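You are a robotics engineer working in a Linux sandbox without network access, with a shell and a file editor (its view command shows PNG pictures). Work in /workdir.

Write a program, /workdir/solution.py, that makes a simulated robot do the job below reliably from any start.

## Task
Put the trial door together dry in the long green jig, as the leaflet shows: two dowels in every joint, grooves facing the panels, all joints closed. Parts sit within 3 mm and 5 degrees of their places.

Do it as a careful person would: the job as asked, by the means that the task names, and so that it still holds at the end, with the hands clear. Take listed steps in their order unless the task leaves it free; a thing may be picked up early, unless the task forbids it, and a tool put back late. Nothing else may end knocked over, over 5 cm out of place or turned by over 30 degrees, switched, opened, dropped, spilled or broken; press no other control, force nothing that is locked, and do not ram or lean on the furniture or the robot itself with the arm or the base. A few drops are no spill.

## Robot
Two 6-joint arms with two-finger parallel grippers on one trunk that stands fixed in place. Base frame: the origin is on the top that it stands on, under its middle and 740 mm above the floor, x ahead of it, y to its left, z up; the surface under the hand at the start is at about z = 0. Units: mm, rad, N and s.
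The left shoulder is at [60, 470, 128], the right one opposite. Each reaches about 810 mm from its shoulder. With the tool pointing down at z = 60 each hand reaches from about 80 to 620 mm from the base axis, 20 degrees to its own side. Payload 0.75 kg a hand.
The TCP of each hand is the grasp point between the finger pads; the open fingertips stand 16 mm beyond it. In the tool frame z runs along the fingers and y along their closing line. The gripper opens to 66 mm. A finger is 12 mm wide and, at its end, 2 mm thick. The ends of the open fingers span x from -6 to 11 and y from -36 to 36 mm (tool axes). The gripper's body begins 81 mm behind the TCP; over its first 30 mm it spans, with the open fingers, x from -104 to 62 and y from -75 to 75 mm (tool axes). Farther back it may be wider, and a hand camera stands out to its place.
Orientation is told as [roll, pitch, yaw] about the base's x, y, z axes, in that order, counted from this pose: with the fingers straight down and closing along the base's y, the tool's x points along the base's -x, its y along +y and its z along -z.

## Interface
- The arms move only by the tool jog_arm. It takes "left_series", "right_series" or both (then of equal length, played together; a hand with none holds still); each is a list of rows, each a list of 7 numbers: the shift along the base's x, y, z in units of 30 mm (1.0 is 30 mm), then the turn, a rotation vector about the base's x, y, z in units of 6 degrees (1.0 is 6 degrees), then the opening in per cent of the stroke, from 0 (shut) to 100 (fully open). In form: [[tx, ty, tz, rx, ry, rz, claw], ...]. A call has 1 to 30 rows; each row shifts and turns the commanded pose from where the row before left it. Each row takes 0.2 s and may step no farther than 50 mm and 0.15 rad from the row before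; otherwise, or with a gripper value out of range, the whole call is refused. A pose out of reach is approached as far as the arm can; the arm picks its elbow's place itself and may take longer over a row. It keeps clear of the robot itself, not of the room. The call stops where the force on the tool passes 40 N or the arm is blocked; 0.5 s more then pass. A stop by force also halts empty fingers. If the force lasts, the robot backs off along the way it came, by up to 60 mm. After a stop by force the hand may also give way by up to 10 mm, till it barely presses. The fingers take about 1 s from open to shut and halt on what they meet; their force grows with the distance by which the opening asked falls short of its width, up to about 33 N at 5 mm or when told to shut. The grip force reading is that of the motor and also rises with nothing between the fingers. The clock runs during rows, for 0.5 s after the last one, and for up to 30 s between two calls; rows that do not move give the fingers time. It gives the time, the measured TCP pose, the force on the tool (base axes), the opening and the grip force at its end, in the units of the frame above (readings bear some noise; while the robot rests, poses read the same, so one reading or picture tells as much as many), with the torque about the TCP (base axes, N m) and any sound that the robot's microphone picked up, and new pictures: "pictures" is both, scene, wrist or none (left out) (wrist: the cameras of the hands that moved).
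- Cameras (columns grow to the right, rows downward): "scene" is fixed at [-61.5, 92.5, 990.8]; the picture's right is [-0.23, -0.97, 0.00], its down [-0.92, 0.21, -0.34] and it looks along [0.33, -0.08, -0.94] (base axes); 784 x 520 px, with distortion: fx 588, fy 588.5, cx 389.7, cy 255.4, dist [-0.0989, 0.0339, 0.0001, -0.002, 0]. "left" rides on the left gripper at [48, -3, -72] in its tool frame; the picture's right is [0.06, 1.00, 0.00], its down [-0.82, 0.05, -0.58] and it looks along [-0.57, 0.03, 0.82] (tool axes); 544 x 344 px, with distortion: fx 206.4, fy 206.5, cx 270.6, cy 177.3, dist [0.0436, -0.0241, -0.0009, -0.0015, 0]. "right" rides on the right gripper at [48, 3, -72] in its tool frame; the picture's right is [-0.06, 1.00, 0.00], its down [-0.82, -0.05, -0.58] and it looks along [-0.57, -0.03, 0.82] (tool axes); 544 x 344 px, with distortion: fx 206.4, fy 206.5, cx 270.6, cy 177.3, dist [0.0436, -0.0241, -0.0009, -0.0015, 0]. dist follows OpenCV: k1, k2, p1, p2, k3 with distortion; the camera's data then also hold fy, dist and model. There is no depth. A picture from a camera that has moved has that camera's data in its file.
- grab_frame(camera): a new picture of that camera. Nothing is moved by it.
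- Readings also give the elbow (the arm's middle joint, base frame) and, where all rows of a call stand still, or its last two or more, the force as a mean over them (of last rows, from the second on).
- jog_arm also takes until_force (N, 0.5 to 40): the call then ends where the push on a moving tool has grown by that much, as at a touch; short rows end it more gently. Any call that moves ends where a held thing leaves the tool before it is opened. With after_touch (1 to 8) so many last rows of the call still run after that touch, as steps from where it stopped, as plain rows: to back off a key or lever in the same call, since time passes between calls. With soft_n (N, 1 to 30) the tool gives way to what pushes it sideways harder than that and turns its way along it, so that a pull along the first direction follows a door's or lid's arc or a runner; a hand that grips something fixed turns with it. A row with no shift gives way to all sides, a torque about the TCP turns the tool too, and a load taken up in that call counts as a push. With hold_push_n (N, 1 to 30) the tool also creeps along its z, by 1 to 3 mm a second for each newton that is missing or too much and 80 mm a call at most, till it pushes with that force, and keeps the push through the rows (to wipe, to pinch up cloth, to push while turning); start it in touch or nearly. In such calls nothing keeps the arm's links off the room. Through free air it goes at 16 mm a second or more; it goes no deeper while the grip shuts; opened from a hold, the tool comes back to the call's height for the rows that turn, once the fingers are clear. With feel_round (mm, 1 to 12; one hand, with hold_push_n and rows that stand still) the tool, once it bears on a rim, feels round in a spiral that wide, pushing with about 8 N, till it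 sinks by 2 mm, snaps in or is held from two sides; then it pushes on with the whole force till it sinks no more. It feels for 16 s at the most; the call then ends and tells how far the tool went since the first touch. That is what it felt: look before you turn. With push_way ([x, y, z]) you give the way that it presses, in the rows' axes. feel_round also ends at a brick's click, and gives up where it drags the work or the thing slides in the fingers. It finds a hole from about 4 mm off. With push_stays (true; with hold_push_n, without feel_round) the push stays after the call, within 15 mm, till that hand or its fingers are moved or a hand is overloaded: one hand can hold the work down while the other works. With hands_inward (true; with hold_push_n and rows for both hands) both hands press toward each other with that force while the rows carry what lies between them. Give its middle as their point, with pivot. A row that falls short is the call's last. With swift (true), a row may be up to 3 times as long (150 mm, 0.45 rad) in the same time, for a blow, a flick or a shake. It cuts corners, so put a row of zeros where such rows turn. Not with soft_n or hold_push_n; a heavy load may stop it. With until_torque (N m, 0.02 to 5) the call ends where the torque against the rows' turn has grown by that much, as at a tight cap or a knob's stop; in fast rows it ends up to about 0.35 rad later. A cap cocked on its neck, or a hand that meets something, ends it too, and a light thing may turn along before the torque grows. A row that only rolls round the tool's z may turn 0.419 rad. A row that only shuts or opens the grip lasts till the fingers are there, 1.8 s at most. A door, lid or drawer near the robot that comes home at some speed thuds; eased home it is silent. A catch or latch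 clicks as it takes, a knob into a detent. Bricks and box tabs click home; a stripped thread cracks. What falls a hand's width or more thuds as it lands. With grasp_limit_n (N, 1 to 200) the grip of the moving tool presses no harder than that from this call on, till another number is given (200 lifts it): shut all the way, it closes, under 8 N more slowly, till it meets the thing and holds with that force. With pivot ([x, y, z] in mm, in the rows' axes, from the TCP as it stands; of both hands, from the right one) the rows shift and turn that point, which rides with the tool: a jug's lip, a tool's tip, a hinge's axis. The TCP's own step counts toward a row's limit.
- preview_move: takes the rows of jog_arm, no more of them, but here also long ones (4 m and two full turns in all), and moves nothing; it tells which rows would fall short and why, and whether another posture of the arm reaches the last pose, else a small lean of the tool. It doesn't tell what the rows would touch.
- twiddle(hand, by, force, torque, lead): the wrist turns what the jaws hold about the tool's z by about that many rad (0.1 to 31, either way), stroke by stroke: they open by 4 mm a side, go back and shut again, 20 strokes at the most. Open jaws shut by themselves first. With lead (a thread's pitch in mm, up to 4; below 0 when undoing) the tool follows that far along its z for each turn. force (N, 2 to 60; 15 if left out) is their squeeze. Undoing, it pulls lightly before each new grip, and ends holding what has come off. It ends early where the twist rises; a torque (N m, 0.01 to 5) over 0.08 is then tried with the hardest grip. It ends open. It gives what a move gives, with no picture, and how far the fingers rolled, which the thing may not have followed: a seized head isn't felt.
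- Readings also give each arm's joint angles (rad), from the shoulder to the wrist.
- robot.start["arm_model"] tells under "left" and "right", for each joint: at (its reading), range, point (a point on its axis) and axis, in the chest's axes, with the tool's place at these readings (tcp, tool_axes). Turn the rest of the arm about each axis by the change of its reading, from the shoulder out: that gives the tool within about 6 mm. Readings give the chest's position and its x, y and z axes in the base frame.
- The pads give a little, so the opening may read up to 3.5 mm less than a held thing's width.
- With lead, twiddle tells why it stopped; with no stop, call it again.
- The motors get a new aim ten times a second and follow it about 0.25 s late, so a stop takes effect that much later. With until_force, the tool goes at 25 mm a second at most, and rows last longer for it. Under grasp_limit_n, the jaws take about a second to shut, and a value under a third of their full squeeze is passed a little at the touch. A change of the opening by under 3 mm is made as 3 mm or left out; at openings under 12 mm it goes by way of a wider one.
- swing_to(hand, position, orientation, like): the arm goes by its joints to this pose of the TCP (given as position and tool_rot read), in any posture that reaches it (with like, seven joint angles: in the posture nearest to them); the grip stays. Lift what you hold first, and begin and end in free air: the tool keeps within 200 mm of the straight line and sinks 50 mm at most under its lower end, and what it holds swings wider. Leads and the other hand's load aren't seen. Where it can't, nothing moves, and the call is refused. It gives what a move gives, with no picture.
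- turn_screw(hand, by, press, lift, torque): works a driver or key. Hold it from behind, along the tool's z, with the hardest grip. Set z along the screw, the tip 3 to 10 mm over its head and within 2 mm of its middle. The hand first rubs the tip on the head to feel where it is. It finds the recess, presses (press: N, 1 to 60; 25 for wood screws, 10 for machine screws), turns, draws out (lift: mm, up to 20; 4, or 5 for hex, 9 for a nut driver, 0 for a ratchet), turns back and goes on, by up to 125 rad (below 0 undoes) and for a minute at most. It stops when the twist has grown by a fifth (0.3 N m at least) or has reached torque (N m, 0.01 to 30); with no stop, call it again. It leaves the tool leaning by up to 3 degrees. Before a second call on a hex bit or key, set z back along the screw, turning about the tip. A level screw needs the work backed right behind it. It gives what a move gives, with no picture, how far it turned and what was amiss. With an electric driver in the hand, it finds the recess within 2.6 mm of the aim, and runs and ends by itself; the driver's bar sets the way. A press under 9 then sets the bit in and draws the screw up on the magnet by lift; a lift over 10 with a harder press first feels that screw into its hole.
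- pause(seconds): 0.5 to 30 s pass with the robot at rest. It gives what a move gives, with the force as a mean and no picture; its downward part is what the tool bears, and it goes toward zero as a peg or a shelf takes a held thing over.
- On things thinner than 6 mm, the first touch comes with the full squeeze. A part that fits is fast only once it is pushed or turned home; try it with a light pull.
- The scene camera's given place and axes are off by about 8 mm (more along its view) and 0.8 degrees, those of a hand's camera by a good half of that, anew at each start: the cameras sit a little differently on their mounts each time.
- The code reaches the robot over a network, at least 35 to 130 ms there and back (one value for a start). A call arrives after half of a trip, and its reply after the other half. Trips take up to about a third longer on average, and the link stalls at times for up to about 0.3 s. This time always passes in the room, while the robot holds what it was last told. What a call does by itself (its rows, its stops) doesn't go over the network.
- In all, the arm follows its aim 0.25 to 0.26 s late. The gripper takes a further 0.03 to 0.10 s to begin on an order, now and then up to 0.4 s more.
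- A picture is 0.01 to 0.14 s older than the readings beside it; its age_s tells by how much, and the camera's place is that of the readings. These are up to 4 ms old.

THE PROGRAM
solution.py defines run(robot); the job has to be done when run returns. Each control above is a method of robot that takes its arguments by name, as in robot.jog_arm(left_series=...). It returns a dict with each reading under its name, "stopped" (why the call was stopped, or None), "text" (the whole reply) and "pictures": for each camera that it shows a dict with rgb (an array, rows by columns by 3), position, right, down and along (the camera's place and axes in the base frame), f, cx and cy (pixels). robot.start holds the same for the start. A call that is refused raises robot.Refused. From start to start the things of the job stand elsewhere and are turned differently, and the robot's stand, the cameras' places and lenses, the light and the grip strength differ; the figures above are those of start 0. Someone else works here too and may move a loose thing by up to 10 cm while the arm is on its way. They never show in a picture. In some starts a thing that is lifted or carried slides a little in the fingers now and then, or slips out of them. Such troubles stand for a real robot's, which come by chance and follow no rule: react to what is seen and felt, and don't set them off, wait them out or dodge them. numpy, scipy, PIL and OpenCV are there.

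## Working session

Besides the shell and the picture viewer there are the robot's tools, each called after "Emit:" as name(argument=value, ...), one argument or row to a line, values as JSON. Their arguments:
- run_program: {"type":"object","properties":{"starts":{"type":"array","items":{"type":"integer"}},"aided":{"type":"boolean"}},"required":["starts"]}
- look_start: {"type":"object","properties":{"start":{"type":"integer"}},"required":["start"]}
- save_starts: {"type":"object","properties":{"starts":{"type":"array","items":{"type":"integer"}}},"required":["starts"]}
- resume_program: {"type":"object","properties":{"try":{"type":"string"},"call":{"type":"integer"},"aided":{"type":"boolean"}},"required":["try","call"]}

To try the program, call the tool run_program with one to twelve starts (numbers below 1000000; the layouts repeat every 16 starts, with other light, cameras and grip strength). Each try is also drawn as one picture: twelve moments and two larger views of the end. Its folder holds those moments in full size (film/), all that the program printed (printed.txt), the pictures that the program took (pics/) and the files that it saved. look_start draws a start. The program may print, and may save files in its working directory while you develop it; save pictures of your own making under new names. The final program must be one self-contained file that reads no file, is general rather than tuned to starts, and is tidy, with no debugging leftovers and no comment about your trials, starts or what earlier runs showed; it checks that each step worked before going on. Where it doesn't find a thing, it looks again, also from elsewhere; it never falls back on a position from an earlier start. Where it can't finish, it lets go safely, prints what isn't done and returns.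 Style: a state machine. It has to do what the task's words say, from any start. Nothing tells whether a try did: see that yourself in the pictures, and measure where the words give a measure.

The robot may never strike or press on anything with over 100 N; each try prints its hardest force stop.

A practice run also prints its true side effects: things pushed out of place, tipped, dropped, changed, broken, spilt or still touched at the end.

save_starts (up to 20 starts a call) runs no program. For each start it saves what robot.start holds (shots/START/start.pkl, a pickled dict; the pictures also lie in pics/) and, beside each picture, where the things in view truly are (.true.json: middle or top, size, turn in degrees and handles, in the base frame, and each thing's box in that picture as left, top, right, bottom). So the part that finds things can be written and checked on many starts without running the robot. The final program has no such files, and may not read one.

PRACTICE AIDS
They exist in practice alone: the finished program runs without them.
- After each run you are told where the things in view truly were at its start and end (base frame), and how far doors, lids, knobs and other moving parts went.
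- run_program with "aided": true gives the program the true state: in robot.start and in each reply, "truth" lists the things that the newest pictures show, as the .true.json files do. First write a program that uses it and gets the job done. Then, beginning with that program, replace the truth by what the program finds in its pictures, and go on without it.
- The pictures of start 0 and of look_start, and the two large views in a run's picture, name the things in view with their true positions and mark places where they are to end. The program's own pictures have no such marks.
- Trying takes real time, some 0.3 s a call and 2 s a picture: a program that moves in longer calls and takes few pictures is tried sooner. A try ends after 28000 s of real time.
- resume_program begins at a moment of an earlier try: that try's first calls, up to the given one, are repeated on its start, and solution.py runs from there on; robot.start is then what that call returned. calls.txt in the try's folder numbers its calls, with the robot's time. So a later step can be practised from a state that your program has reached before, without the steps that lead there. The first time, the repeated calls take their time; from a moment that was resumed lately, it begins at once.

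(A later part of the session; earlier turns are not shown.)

```bash
cd /workdir; d=$(ls -d runs/056_*); grep ' E \|TROUBLE\|Error' $d/log.txt | sed 's/  */ /g' | cut -c1-200
```

```text
[1041] E poised [-0.36 6.57 16.9 0.27 0.24 0.01] 0.00 l x+0.9 y-7.0 h17.6 own-0.4 (0.70) | m x+0.4 y-5.6 h16.9 own+1.1 (0.98) | r x+0.9 y-6.2 h16.2 own+0.4 (0.75)
[1042] E down 8.0 [ 0.25 7.31 12.34 -0.06 0.49 0.01] [-0.98 -2.1 1.81]
[1044] E down [ 0.36 7.24 12.08 -0.03 0.54 -0.01] 0.60 l x-0.2 y-7.6 h12.0 own-0.3 (0.76) | m x-0.1 y-6.1 h12.1 own+1.1 (0.95) | r x+0.2 y-6.8 h12.3 own+0.4 (0.79)
[1045] E 6N [ 1.64 7.79 11.82 0.17 0.49 -0.23] [-1.72 -4.17 5.68]
[1047] E 6N [ 1.54 7.57 11.68 0.07 0.49 -0.21] 0.33 l x-0.4 y-7.6 h11.8 own+0.0 (0.77) | m x+0.1 y-6.4 h11.6 own+1.2 (0.92) | r x-0.3 y-6.9 h11.6 own+0.7 (0.76)
[1048] E 6N sway [ 3.27 8.6 10.83 0.36 0.73 -0.45] [-0.57 -2.53 9.26]
[1050] E 6N sway [ 3.29 8.4 10.85 0.38 0.71 -0.41] 0.40 l x-0.6 y-7.6 h11.8 own+0.8 (0.73) | m x+0.1 y-7.2 h10.7 own+1.3 (0.90) | r x+0.1 y-7.1 h10.0 own+1.4 (0.76)
[1052] E slide 3 [ 3.58 10.23 11.62 0.05 -0.31 -0.27] [ -5.64 -11.63 -5.35]
[1054] E slid [ 3.69 10.28 11.58 0.26 -0.25 -0.31] 0.40 l x-0.5 y-8.3 h12.3 own+2.0 (0.75) | m x+0.2 y-9.8 h11.4 own+0.5 (0.96) | r x-0.0 y-9.0 h11.0 own+1.4 (0.78)
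[1055] E slide 6 [ 4.16 12.02 12.52 0.13 -0.39 -0.3 ] [ -4.49 -11.41 -2.17]
[1057] E slid [ 4. 12.13 12.33 0.06 -0.31 -0.3 ] 0.44 l x-0.3 y-8.9 h12.5 own+3.2 (0.72) | m x+0.8 y-12.3 h12.2 own-0.1 (0.89) | r x-0.1 y-11.0 h12.4 own+1.1 (0.70)
[1058] E slide 0 [ 0.5 8.71 11.14 0.06 -0.11 0.1 ] [ 6.72 10.79 3.81]
[1060] E slid [ 0.98 9.08 11.04 0.48 -0.06 -0.04] 0.82 l x-0.0 y-8.5 h12.2 own+0.6 (0.87) | m x+0.5 y-10.4 h10.7 own-1.3 (0.94) | r x+1.8 y-8.5 h 9.8 own+0.7 (0.66)
[1062] E up [ 1.41 9.02 14.05 -0.04 0. 0.21] [ -6.4 -10.1 -9.72]
[1064] E up [ 1.73 9.5 14.28 0.95 0.07 0.1 ] 0.56 l x+2.3 y-13.0 h16.0 own-3.3 (0.73) | m x+0.6 y-11.3 h13.8 own-1.6 (0.94) | r x+0.5 y-9.6 h11.6 own+0.1 (0.76)
[1101] E poised [ 0.75 3.14 20.93 3.81 -1.28 -0.19] 0.80 l x+0.4 y-11.2 h30.4 own-6.4 (0.58) | m x-1.6 y-4.7 h19.7 own-0.3 (0.95) | r x+0.0 y-5.4 h10.3 own-1.2 (0.76)
[1102] E down 3.2 [ 2.79 7.03 11.1 3.36 -0.99 -0.23] [ 4.95 6.62 12.64]
[1104] E down [ 2.85 5.88 9.93 0.8 -0.95 -0.18] 0.73 l x-0.3 y-8.8 h12.1 own-2.8 (0.71) | m x-2.5 y+0.3 h 8.5 own+6.3 (0.95) | r x-1.2 y-7.5 h 7.6 own-1.5 (0.73)
[1105] E 6N [ 4.12 5.92 10. 1. -0.97 -0.29] [0.47 0.37 9.49]
[1107] E 6N [ 4.13 5.75 10.37 0.58 -1.01 -0.24] 0.45 l x-0.4 y-8.3 h12.0 own-2.5 (0.77) | m x-2.3 y+1.7 h 9.1 own+7.5 (0.97) | r x-0.6 y-7.1 h 8.5 own-1.3 (0.88)
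[1108] E 6N sway [ 4.41 6.3 8.94 0.55 -0.81 -0.14] [-5.76 -9.53 0.89]
[1110] E 6N sway [ 4.45 6.21 9.1 0.14 -0.77 -0.14] 0.82 l x-0.1 y-8.8 h 9.7 own-2.6 (0.77) | m x-2.2 y+1.5 h 7.9 own+7.7 (0.90) | r x-0.3 y-8.2 h 8.5 own-2.0 (0.90)
[1112] E slide 3 [-0.44 5.13 9.78 -0.14 -0.21 -0.04] [ 3.48 5.91 -0.34]
[1114] E slid [-0.12 5.53 10.01 0.26 -0.17 -0.13] 0.65 l x+0.6 y-9.1 h10.9 own-3.5 (0.66) | m x-0.8 y-2.7 h 8.8 own+2.9 (0.92) | r x+1.2 y-8.0 h 8.9 own-2.4 (0.67)
[1115] E slide 6 [ 1.6 7.77 9.92 0.1 -0.12 -0.16] [ -6.04 -13.46 -6.69]
[1117] E slid [ 1.91 7.99 9.8 0.14 -0.11 -0.24] 0.70 l x+0.1 y-9.5 h10.4 own-1.5 (0.74) | m x-1.0 y-4.0 h 8.5 own+4.0 (0.96) | r x-0.5 y-10.9 h 9.1 own-2.9 (0.64)
[1118] E slide 0 [-0.69 4.89 11.58 0.34 0.06 0.19] [ 6.23 13.19 4.75]
[1120] E slid [-0.31 5.28 11.79 0.94 0.08 0.09] 0.55 l x+0.5 y-9.0 h14.5 own-3.5 (0.80) | m x-0.9 y-3.7 h10.3 own+1.8 (0.93) | r x-0.0 y-8.5 h 8.8 own-3.0 (0.60)
[1122] E up [-0.18 5.42 17.99 0.86 0.08 0.28] [ -5.78 -10.58 -8.48]
[1124] E up [ 0.2 5.93 18.54 2.71 0.08 0.19] 0.50 l x+0.7 y-9.6 h26.0 own-2.6 (0.77) | m x-0.7 y-3.4 h16.9 own+3.4 (0.97) | r x-1.6 y-11.3 h10.7 own-4.7 (0.75)
```

```bash
cd /workdir && wc -l src/*.py && sed -n 1,430p src/f_job.py
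```

```text
   163 src/a_core.py
   162 src/b_shapes.py
   382 src/c_vision.py
   120 src/d_find.py
   295 src/e_motion.py
   856 src/f_job.py
  1978 total

# ----------------------------------------------------------------------------------- the job

HOME = {"left": pose((350, 460, 300), pointing(-45)), "right": pose((340, -540, 300), pointing(60))}
SLIDE_HEIGHT = {STILE: 27.0, MUNTIN: 27.0, PANEL: 36.0}  # at which a part passes over the dowels to its neighbour
APPROACH = 13.0  # the gap up to which a part is carried before it is aimed by sight
ENGAGED = 3.3  # how far aside from its seat a part may be with the panel still in the groove

# How far a part is likely to shift and turn, in its own axes: in the fingers between two looks, and off its seat.
HELD_PLAY = np.array([0.003, 0.12, 0.2, 0.003, 1e-4, 1e-4])
RACKED_PLAY = (0.2, 0.2, 0.3, 0.005, 0.005, 1e-4)
SEATED_PLAY = {LOWER_RAIL: (0.2, 0.5, 0.05, 1e-4, 1e-4, 3e-4), DOWEL: (0.1, 0.1, 0.5, 0.01, 0.01, 1e-4),
               STILE: (0.15, 0.15, 0.25, 0.005, 0.008, 0.004), MUNTIN: (0.15, 0.15, 0.25, 0.005, 0.008, 0.004),
               PANEL: (0.3, 1, 0.4, 0.003, 0.008, 0.003), UPPER_RAIL: (1.2, 0.6, 0.8, 0.004, 0.008, 0.004)}

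# The state that mends it when a state goes wrong, and how often a state is entered for one piece at the most.
REMEDIES = {"take_stock": "survey", "choose": "search", "reach": "search", "grasp": "let_go", "hoist": "carry",
            "slide": "back_off", "zip": "back_off", "poise": "back_off", "lower": "lift", "thread": "lift",
            "push": "lift", "press": "revisit", "check": "regrip", "regrip": "let_go", "straighten": "let_go",
            "inspect": "retire", "give_up": "withdraw", "withdraw": "retire", "retire": "report"}
PATIENCE = {"zip": 12, "back_off": 12, "poise": 30, "lower": 30, "lift": 30, "check": 14}

# Where the left hand looks round from, counted from the jig's middle, with heading and tilt.  The right mirrors it.
OUTLOOKS = (((-40, 170, 260), 0, 0), ((60, 290, 290), -90, 0), ((-10, 170, 270), 50, 0), ((-80, 130, 140), 0, 20),
            ((-30, 150, 120), -70, 0), ((0, 170, 200), -90, 30), ((110, 190, 260), -20, 0))


class Piece:
    """A place in the door: what goes there, on which piece it sits and where, and which hand puts it there."""

    def __init__(self, name, shape, hand, support, seat, sideways=0):
        self.name, self.shape, self.hand, self.support, self.seat = name, shape, hand, support, seat
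        self.sideways = sideways  # it is slid in from its own +y (1) or -y (-1), so that groove and panel meet
        self.body = self.grip = None
        self.entry = {LOWER_RAIL: JIG_TOP - JIG_FLOOR, PANEL: GROOVE_DEEP, UPPER_RAIL: DOWEL_LONG - UPRIGHT_BORE,
                      DOWEL: support and support.shape.size[2] - seat[2, 3]}.get(shape, DOWEL_LONG - RAIL_BORE)

    def dowel_in(self, *shapes):
        return self.shape is DOWEL and self.support.shape in shapes


def next_aim(misses, spread):
    """The offset from its seat at which a part is likeliest to enter, after it has not at these."""
    offsets = np.mgrid[-16:17, -16:17, -8:9].reshape(3, -1).T * np.divide(spread, 4)
    odds = (1 + norm(offsets / spread, axis=1) ** 2 / 3) ** -2.5
    for miss in misses:
        odds *= 1 - 0.85 * np.exp(-norm(offsets - miss, axis=1) ** 2 / 1.5)
    return offsets[odds.argmax()]


def leaflet(jig, offset):
    """The pieces in the leaflet's order.  Where that is free, it suits a jig that stands so far to the left."""
    rail = Piece("bottom rail", LOWER_RAIL, "left", jig, pose(JIG_FLOOR * Z))
    groove = RAIL_HIGH - GROOVE_DEEP
    filling = [Piece("right stile", STILE, "left", rail, pose((0, JOINTS[2], RAIL_HIGH))),
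               Piece("right panel", PANEL, "right", rail, pose((0, JOINTS[2] / 2, groove))),
               Piece("muntin", MUNTIN, "left", rail, pose((0, JOINTS[1], RAIL_HIGH))),
               Piece("left panel", PANEL, "right", rail, pose((0, JOINTS[0] / 2, groove))),
               Piece("left stile", STILE, "left", rail, pose((0, JOINTS[0], RAIL_HIGH)) @ HALF_TURN)]
    lower, upper = [], []
    for upright in filling[::-2]:
        for y in sorted(upright.seat[1, 3] + HOLES, key=lambda y: abs(offset + y)):
            bore, hand = pose((0, y, RAIL_HIGH)), "left" if offset + y > 0 else "right"
            lower.append(Piece("dowel under the " + upright.name, DOWEL, hand, rail, raised(bore, -RAIL_BORE)))
            upper.append(Piece("dowel in the " + upright.name, DOWEL, hand, upright,
                               inv(upright.seat) @ raised(bore, UPRIGHT_LONG - UPRIGHT_BORE)))
    top = Piece("top rail", UPPER_RAIL, "right", rail, pose((RAIL_HIGH + UPRIGHT_LONG) * Z))
    way = -1 if offset > 25 else 1
    for piece in filling[::way][1:]:
        piece.sideways = way * round(piece.seat[1, 1])
    return [rail, *lower, *filling[::way], *upper, top]


class Job:
    """The state machine.  Each state is a method that returns the name of the next one."""

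    def __init__(self, robot):
        self.rig = Rig(robot)
        self.world = self.rig.world
        self.state, self.trouble, self.visits = "survey", None, Counter()
        self.todo, self.done, self.misses, self.pictures, self.watched = [], [], [], [], {}
        self.jig = self.rack = self.piece = self.part = self.source = self.hand = None

    def run(self):
        while self.state:
            self.visits[self.state] += 1
            if self.visits[self.state] > PATIENCE.get(self.state, 7):
                self.state = "give_up"
            if self.state != 'take_stock': save(self, '%s %s t=%.0f' % (self.state, self.piece and self.piece.name, self.rig.reply['time_s']))
            try:
                self.state = getattr(self, self.state)()
            except (Trouble, self.rig.robot.Refused) as trouble:
                log('TROUBLE', self.state, trouble)
                lost = self.holding() and not self.pinched()
                self.state, self.trouble = "let_go" if lost else REMEDIES.get(self.state, self.state), str(trouble)

    # -- looking

    def outlooks(self, hand):
        """The poses to look round from; each time that they are used again they differ."""
        middle, side = self.world.place(self.jig)[:3, 3] * (1, 1, 0), SIDE[hand]
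        again = (0, 1, -1)[(self.visits["survey"] + self.visits["search"] - 1) % 3]
        return [pose(middle + np.multiply(place, (1, side, 1)) + 15 * again * X, pointing((heading + 10 * again) * side, tilt))
                for place, heading, tilt in OUTLOOKS]

    def look(self, cameras, seated=()):
        """Takes pictures, and fits the jig, the rack and these seated bodies to them."""
        pictures = [self.rig.picture(camera) for camera in cameras]
        for body in (self.jig, self.rack):
            body.share = agreement(self.world, pictures, body)
        for body in seated:
            self.refit(pictures, body)
        log('  look', np.round([b.share for b in (self.jig, self.rack, *seated)], 2))
        return pictures

    def refit(self, pictures, body):
        """Fits a seated body, which may have been pushed a little."""
        spread, steady = np.divide(SEATED_PLAY[body.shape], 4), body.shape in (LOWER_RAIL, DOWEL)
        if body is not self.part and not steady:
            spread *= (1, 1, 0, 1, 1, 0.3) if body.shape is PANEL else (1, 0, 0, 0.1, 1, 0.1)
        body.share = track(self.world, pictures, body, spread, steady=steady)

    def watch(self, hand, target, other_poses):
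        """Puts a hand's camera where it sees a point from the front, out of the other arm's way."""
        world, side = self.world, SIDE[hand]
        space = Space(self.rig, hand, other_poses=[world.tool(OTHER[hand]), *other_poses], opening=66.0)
        last, there = self.watched.get(hand, (np.inf, None))
        if norm(target - last) < 30 and span(world.tool(hand), there) < 15 and space.room(there) > 10:
            return
        views = product((180, 210, 250, 300, 360), (45, 33, 57, 22, 70, 12), (72, 60, 82, 48), (12, 21, 34))
        for distance, swing, slant, dip in sorted(views, key=lambda v: abs(np.subtract(v, (0, 45, 72, 0))) @ (1, 2, 2, 3)):
            heading = (swing - 90) * side
            sight, axes = pointing(heading, slant)[:, 2] * distance, pointing(heading, slant - dip)
            T = pose(target - sight - axes @ world.mount[hand].value[:3, 3], axes)
            if space.room(T, 5) > 20 and world.cast(target - sight, sight[None])[0][0] > 1 - 45 / distance:
                log('  watch', hand, distance, swing, slant, dip)
                self.rig.arms[hand].opening, self.watched[hand] = 66.0, (target, T)
                return self.rig.travel(hand, T)
        raise Trouble("there is no place to watch from")

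    def make_way(self, hand, poses):
        """Sends the other arm home if it is in the way of these poses."""
        other = OTHER[hand]
        if Space(self.rig, other, floor=0.0, ignore=self.world.bodies, other_poses=poses).room(self.world.tool(other)) < 15:
            self.rig.travel(other, HOME[other])

    # -- the piece in hand

    def seat(self, piece=None):
        piece = piece or self.piece
        return self.world.place(piece.support.body) @ piece.seat

    def ajar(self, aside, height, angle):
        """The part's pose so far aside from its seat and over it, with its top leaning away from its neighbour."""
        side = self.piece.sideways
        return self.seat() @ pose((0, side * aside, height)) @ turn(-angle * side * X, self.lip())

    def mouth(self):
        """The seat that the part is aimed at.  An upright's top is kept free; the top rail goes with the door's lean."""
        if self.piece.shape is not UPPER_RAIL:
            return self.ajar(0, 0.5, 1.5 * DEG) if self.piece.shape in UPRIGHTS else self.seat()
        leans = [apply(self.world.place(p.body) - self.seat(p), UPRIGHT_LONG * Z) for p in self.done if p.shape in UPRIGHTS]
        return pose(np.median(leans, 0) * X) @ self.seat()

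    def hover(self, gap):
        """The part's pose at a gap from where it first meets the door."""
        if self.piece.sideways:
            return self.ajar(gap + 4, SLIDE_HEIGHT[self.piece.shape] + 2, 3.5 * DEG)
        return self.ajar(0, self.piece.entry + gap, 0)

    def poised(self):
        """The pose from which the shoulder alone lowers the part to where it is likeliest to enter the door."""
        piece, way = self.piece, self.rig.effects(self.hand, self.in_tool())[:, 1]
        gap = np.clip(self.height() - piece.entry, 4, 5.5)
        sunk, half = 3.5 if piece.dowel_in(LOWER_RAIL) else 0.5, piece.shape.size[1] / 2
        guided = piece.sideways and piece.shape is not PANEL
        x, y, ends = next_aim(self.misses, (0.6, 1.3, 0.1) if guided else (1, 1, half / 250))
        aim = shifted(self.mouth(), np.array([x, y, piece.entry - sunk, 0, 0, ends / half]))
        aim = shifted(aim, way / way[2] * (gap + sunk))
        play = np.array([0, 2, 0, DEG, 0, 0]) * (piece.shape is PANEL)  # a panel is left as the groove holds it
        return shifted(aim, np.clip(difference(self.world.place(self.part), aim), -play, play))

    def lip(self):
        """The point of the part that first meets the door."""
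        return -self.piece.sideways * self.piece.shape.size[1] / 2 * Y

    def in_tool(self, point=(0, 0, 0)):
        return apply(self.part.place.value, point)

    def pinch(self):
        """The point of the part that lies between the fingers."""
        return apply(inv(self.world.place(self.part)) @ self.world.tool(self.hand), FINGERTIP - 7 * Z) * (0, 1, 1)

    def neighbours(self):
        """The seated bodies round the present piece's place, from the bottom up."""
        piece = self.piece
        return [p.body for p in self.done if p is not piece and (p.shape, piece.shape) != (DOWEL, DOWEL)
                and abs((inv(self.seat()) @ self.seat(p))[1, 3]) < (p.shape.size[1] + piece.shape.size[1]) / 2 + 20]

    def miss(self, goal, point=(0, 0, 0)):
        """By how much a point of the part, and its axes, are off a pose, in the jig's axes."""
        off = difference(self.world.place(self.part) @ pose(point), goal @ pose(point))
        return (off.reshape(2, 3) @ self.world.place(self.jig)[:3, :3]).ravel()

    def height(self):
        return self.miss(self.seat())[2]

    def aside(self, height=0.0):
        """How far the part's leading edge, at a height on it, is short of its place at its neighbour."""
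        return self.piece.sideways * apply(inv(self.seat()) @ self.world.place(self.part), height * Z)[1]

    def plumb(self):
        """The part's pose if it stood as high as it does in a door that is plumb."""
        support = self.piece.support
        return raised(self.seat(support) @ self.piece.seat if support.support else self.seat(), self.height())

    def lean(self):
        return self.miss(self.plumb(), self.piece.shape.size[2] * Z)[0]

    def holding(self):
        return self.part is not None and self.part.bearer == self.hand

    def pinched(self):
        return abs(self.rig.width(self.hand) - self.piece.shape.size[0] + 1) < 2.2

    def tool_for(self, place):
        return place @ inv(self.part.place.value)

    def look_at_door(self):
        """Fits the seated part and its neighbours, from both hands."""
        self.look([OTHER[self.hand], self.hand], [*self.neighbours(), self.part])
        log('  look door', round(self.part.share, 2)); save(self)

    def look_at_load(self, slack=1.0, alone=False):
        """Fits the held part, which may have slid in the fingers."""
        if not self.pinched():
            raise Trouble("the part has left the hand")
        pictures = self.look([self.hand]) if alone else self.look([OTHER[self.hand], self.hand], self.neighbours())
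        steady = self.piece.shape is DOWEL and not self.misses  # it is too light to slide by itself
        self.part.share = track(self.world, pictures, self.part, HELD_PLAY * (0.5 if steady else slack), self.pinch(), steady)
        log('  look load', round(self.part.share, 2)); save(self)
        if self.piece.shape is UPPER_RAIL: log('  tops', [apply(self.world.place(p.body) - self.seat(p), UPRIGHT_LONG * Z) for p in self.done if p.shape in (STILE, MUNTIN)])

    def nudge(self, goal, point, limits):
        """Moves the part unseen till it should be within limits of a pose."""
        for attempt in range(8):
            if (np.abs(self.miss(goal(), point)) < np.multiply(limits, 1 + 0.06 * attempt)).all():
                return
            self.rig.nudge(self.hand, self.tool_for(goal()), self.in_tool(point), limits)
            log('   nudge', fd(self.miss(goal(), point)))

    def settle(self, goal, point, leeway):
        """Moves the part till it is seen near a pose, which is reckoned anew after each look."""
        _, long, high = self.piece.shape.size
        limits = np.r_[leeway, 1.5, np.minimum((min(3 / long, 2.5 / high), 2.5 / high, 1.1 / long), 0.025)]
        for attempt in range(5):
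            self.nudge(goal, point, limits)
            self.look_at_load()
            log('  align', fd(self.miss(goal(), point)))
            if (np.abs(self.miss(goal(), point)) < limits * (1.2 + 0.15 * attempt)).all():
                return
        if norm(self.miss(goal(), point)[:2]) > 2.5:
            raise Trouble("the part cannot be brought into line")

    def close_on(self, place):
        """Grips the part, taking it to be at this place."""
        rig, world, hand = self.rig, self.world, self.hand
        rig.bring(hand, place @ self.piece.grip, FINGERTIP, (0.8, 0.8, 1))
        rig.jaws(hand, 0.0)
        log('  width', rig.width(hand), rig.reply[hand + '_gripper_force'])
        if not self.pinched():
            raise Trouble("the fingers did not close on the part")
        held, pinch = inv(world.tool(hand)) @ world.place(self.part), self.pinch()
        held = turn(np.cross(held[:3, 0], Y * np.sign(held[1, 0])), apply(held, pinch)) @ held
        held[1, 3] -= apply(held, pinch)[1]
        doubt = 0.9 if self.piece.shape is DOWEL else 0.4
        world.put(self.part, hand, held, (0.3, doubt, doubt, 0.01, 0.01, 0.008), pinch)

    def grip_top(self):
        """Closes the fingers on the seated part's top, where it would be if the part stood plumb."""
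        self.attend()
        top, place = self.piece.shape.size[2] * Z, self.plumb()
        axes = self.overhead(self.hand)[:3, :3]
        self.piece.grip = inv(place) @ pose(apply(place, top - 12 * Z), axes) @ pose(-FINGERTIP)
        self.rig.jaws(self.hand, min(self.piece.shape.size[0] + 20 + 2 * abs(self.lean()), 66))
        self.rig.go(self.hand, raised(place @ self.piece.grip, 20), step=10)
        self.close_on(place)

    def choose_grip(self, hand, sources):
        """One of the part's poses, and a pose of the tool in its axes that suits it there and at its seat."""
        shape, side = self.piece.shape, SIDE[hand]
        places = self.hover(APPROACH), *(self.ajar(0, up, 0) for up in (9 * (shape in UPRIGHTS), SLIDE_HEIGHT.get(shape, 0)))
        space = Space(self.rig, hand, 5.0, [self.part], [HOME[OTHER[hand]]], shape.size[0] + 16)
        facing = HALF_TURN if self.seat()[0, 0] < 0 else np.eye(4)
        depths = {DOWEL: (11,), LOWER_RAIL: (13,), UPPER_RAIL: (20, 16, 12)}.get(shape, (28, 24, 20, 16, 12))
        offsets = [y for y in (0, 5, -5, 15, 30, 40, 46) if abs(y) < max(shape.size[1] / 2 - 12, 1)]
        best, least = (None, None), np.inf
        for depth, offset, tilt in product(depths, offsets, range(0, 63, 3)):
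            cost = tilt + abs(offset) - depth
            grip = facing @ pose((0, offset * side, shape.size[2] - depth), pointing(-90 * side, tilt)) @ pose(-FINGERTIP)
            if cost >= least or (shape.distance(apply(grip, HAND_BALLS[:, :3])) < HAND_BALLS[:, 3] + 3).any():
                continue
            cost += 2 * max(46 - min(inverse(hand, place @ grip)[2] for place in places) / DEG, 0)
            later = min(space.room(place @ grip, 7) for place in places)
            for source in sources:
                room = min(later, *(space.room(raised(source @ grip, up), 4) for up in (0, 25, 50)))
                if room > -1 and cost + 4 * max(5 - room, 0) < least:
                    best, least = (source, grip), cost + 4 * max(5 - room, 0)
                    log('  grip', hand, depth, offset, tilt, round(room, 1), round(inverse(hand, places[0] @ grip)[2] / DEG))
        return best

    # -- states

    def survey(self):
        """Finds the jig and the rack, and learns the arms' errors while the hands look round."""
        rig, world = self.rig, self.world
        for hand in SIDE:
            if world.tool(hand)[2, 3] < 280:
                rig.play({hand: [raised(rig.arms[hand].aim, up) for up in (20, 40, 60)]})
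            rig.swing(hand, inverse(hand, HOME[hand]))
        pictures, world.bodies = [rig.picture(camera) for camera in ("scene", *SIDE)], []
        for shape, doubt in ((JIG, 5), (RACK, 30)):
            if not find_standing(world, pictures[:self.visits["survey"]], [shape], 1, (10, doubt, 3, 0.003, 0.003, 0.05)):
                raise Trouble("the jig or the dowel rack is not seen")
        self.jig, self.rack = fixed = list(world.bodies)
        for body in fixed:
            if world.place(body)[0, 0] < 0:
                world.turn_about(body)
        place, self.rack.shape = world.place(self.jig), FULL_RACK
        world.put(self.rack, self.jig, inv(place) @ world.place(self.rack), (2, 10, 2, 0.003, 0.003, 0.01))
        world.put(self.jig, None, raised(place, -place[2, 3]), (18, 18, 2, 0.003, 0.003, 0.02))
        for outlooks in zip(*map(self.outlooks, SIDE)):
            rig.follow({hand: rig.line(hand, [outlook]) for hand, outlook in zip(SIDE, outlooks)})
            pictures += [rig.picture(hand) for hand in SIDE]
        for views in (pictures[3::2], pictures[4::2]):
            world.see_fingers(views[0])
            score = calibrate(world, [world.mask(view) for view in views], fixed)
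            log('calibrated', round(score, 2))
            if score < 0.55:
                raise Trouble("a hand's camera does not find the jig")
        eye = world.scene.value[:3, 3]
        sights = [unit(T[:3, 3] - eye) for T in (place, world.place(self.jig))]
        world.scene.value = turn(np.cross(*sights), eye) @ world.scene.value
        world.fade(world.scene, 0.0, np.diag(np.square([8, 8, 14, 0.012, 0.012, 0.012])))
        self.pictures = [world.mask(picture) for picture in pictures if picture.told[2, 3] > 300]

        def shift_rack(count):  # the row of dowels also fits a place or two along
            self.rack.place.value = self.rack.place.value @ pose(count * RACK_PITCH * Y)
            return agreement(world, self.pictures[1:], self.rack, need=np.inf)

        note('rack', world.best_of(shift_rack, range(-2, 3)))
        note('scene', calibrate(world, pictures[:1], fixed))
        rig.take(rig.reply)
        return "take_stock"

    def take_stock(self):
        """Finds the parts, and tells the rails apart by their bores and the uprights by their grooves."""
        rig, world, pictures = self.rig, self.world, self.pictures
        rails = find_standing(world, pictures, [UPPER_RAIL, LOWER_RAIL], 2)
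        uprights = find_standing(world, pictures, [ANY_UPRIGHT], 3)
        panels = find_standing(world, pictures, [PANEL], 2)
        if len(rails + uprights + panels) < 7:
            raise Trouble("not all parts are seen")
        floor = RAIL_HIGH - GROOVE_DEEP
        bores = [min(shade(world, pictures, rail, [(0, y + d, floor) for d in HOLES], 8 * Y) for y in JOINTS)
                 for rail in rails]
        rails[int(np.argmin(bores))].shape = LOWER_RAIL
        rig.take(rig.reply)
        top = np.mean([apply(world.place(body), UPRIGHT_LONG * Z) for body in uprights], 0)
        for place, heading, tilt in (((0, -45, 50), 60, 0), ((0, 10, 50), -90, 25)):
            rig.travel("left", pose(top + place, pointing(heading, tilt)))
            pictures.append(rig.picture("left"))
            world.observe(pictures[-1], self.jig)
        world.bodies = [body for body in world.bodies if body not in uprights]
        uprights = find_standing(world, pictures, [ANY_UPRIGHT], 3)
        if len(uprights) < 3:
            raise Trouble("not all uprights are seen")
        ends = np.array([[shade(world, pictures, body, [(0, y, UPRIGHT_LONG - z) for z in range(10, 100, 10)], 4.5 * X)
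                          for y in (WIDE / 2, -WIDE / 2)] for body in uprights])
        log('bores', np.round(bores, 2), 'ends', np.round(ends, 2).tolist())
        for body, (ahead, behind) in zip(uprights, ends):
            body.shape = MUNTIN if max(ahead, behind) == ends.max(1).min() else STILE
            if behind < ahead:
                world.turn_about(body)
        rig.take(rig.reply)
        log('jig', fmt(world.place(self.jig)), [world.errors[h][0].value / DEG for h in SIDE])
        log('\n'.join('%s %s' % (b.shape.size, fmt(inv(world.place(self.jig)) @ world.place(b))) for b in world.bodies[1:]))
        self.rack.shape, self.pictures = RACK, []
        for y, *_ in FULL_RACK.pegs:
            world.add(DOWEL, pose((0, y, RACK_FLOOR)), RACKED_PLAY, self.rack)
        jig = Piece("jig", JIG, None, None, np.eye(4))
        jig.body = self.jig
        self.visits, self.todo = Counter(), leaflet(jig, world.place(self.jig)[1, 3])
        return "choose"

    def choose(self):
        """Picks the next piece, a part for it, and the way to grip that part."""
        world = self.world
        if not self.todo:
            return "inspect"
        self.piece = piece = self.todo[0]
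        self.part, self.hand = piece.body, piece.hand
        if piece.body:
            return "revisit"
        spare = [b for b in world.bodies if b.shape is piece.shape and b.bearer in (None, self.rack)]
        if not spare:
            return "search"
        self.part = max(spare, key=lambda b: world.place(b)[:3, 1] @ self.seat()[:3, 1] if piece.shape is STILE else
                        world.place(b)[1, 3] * (SIDE[piece.hand] if piece.shape is DOWEL else 1))
        self.source = source = world.place(self.part)
        sources = [source] + [source @ HALF_TURN] * (piece.shape is not STILE)
        for hand in (piece.hand, OTHER[piece.hand]):
            source, piece.grip = self.choose_grip(hand, sources)
            if source is not None:
                if source is not sources[0]:
                    world.turn_about(self.part)
                self.source, self.hand, piece.hand = source, hand, hand
                return "reach"
        raise Trouble("there is no way to grip the part")

    def reach(self):
        """Brings the open hand over the part and looks at it from close by."""
        rig, world, hand, part, grip = self.rig, self.world, self.hand, self.part, self.piece.grip
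        self.make_way(hand, [raised(world.place(part) @ grip, up) for up in (0, 60)] + [self.hover(APPROACH) @ grip])
        rig.arms[hand].opening = part.shape.size[0] + 16
        rig.travel(hand, raised(world.place(part) @ grip, 45))
        play = {DOWEL: (0.01, 0.01, 0.01, 1e-4, 1e-4, 0), PANEL: (0.5, 0.3, 0.3, 0.001, 0.004, 0.004)}
        share = track(world, self.look([hand]), part, play.get(part.shape, (0.3, 0.3, 0.05, 3e-4, 0.001, 0.002)))
        log('  look part', round(share, 2)); save(self)
        if share < 0.55 and part.shape is not DOWEL:
```

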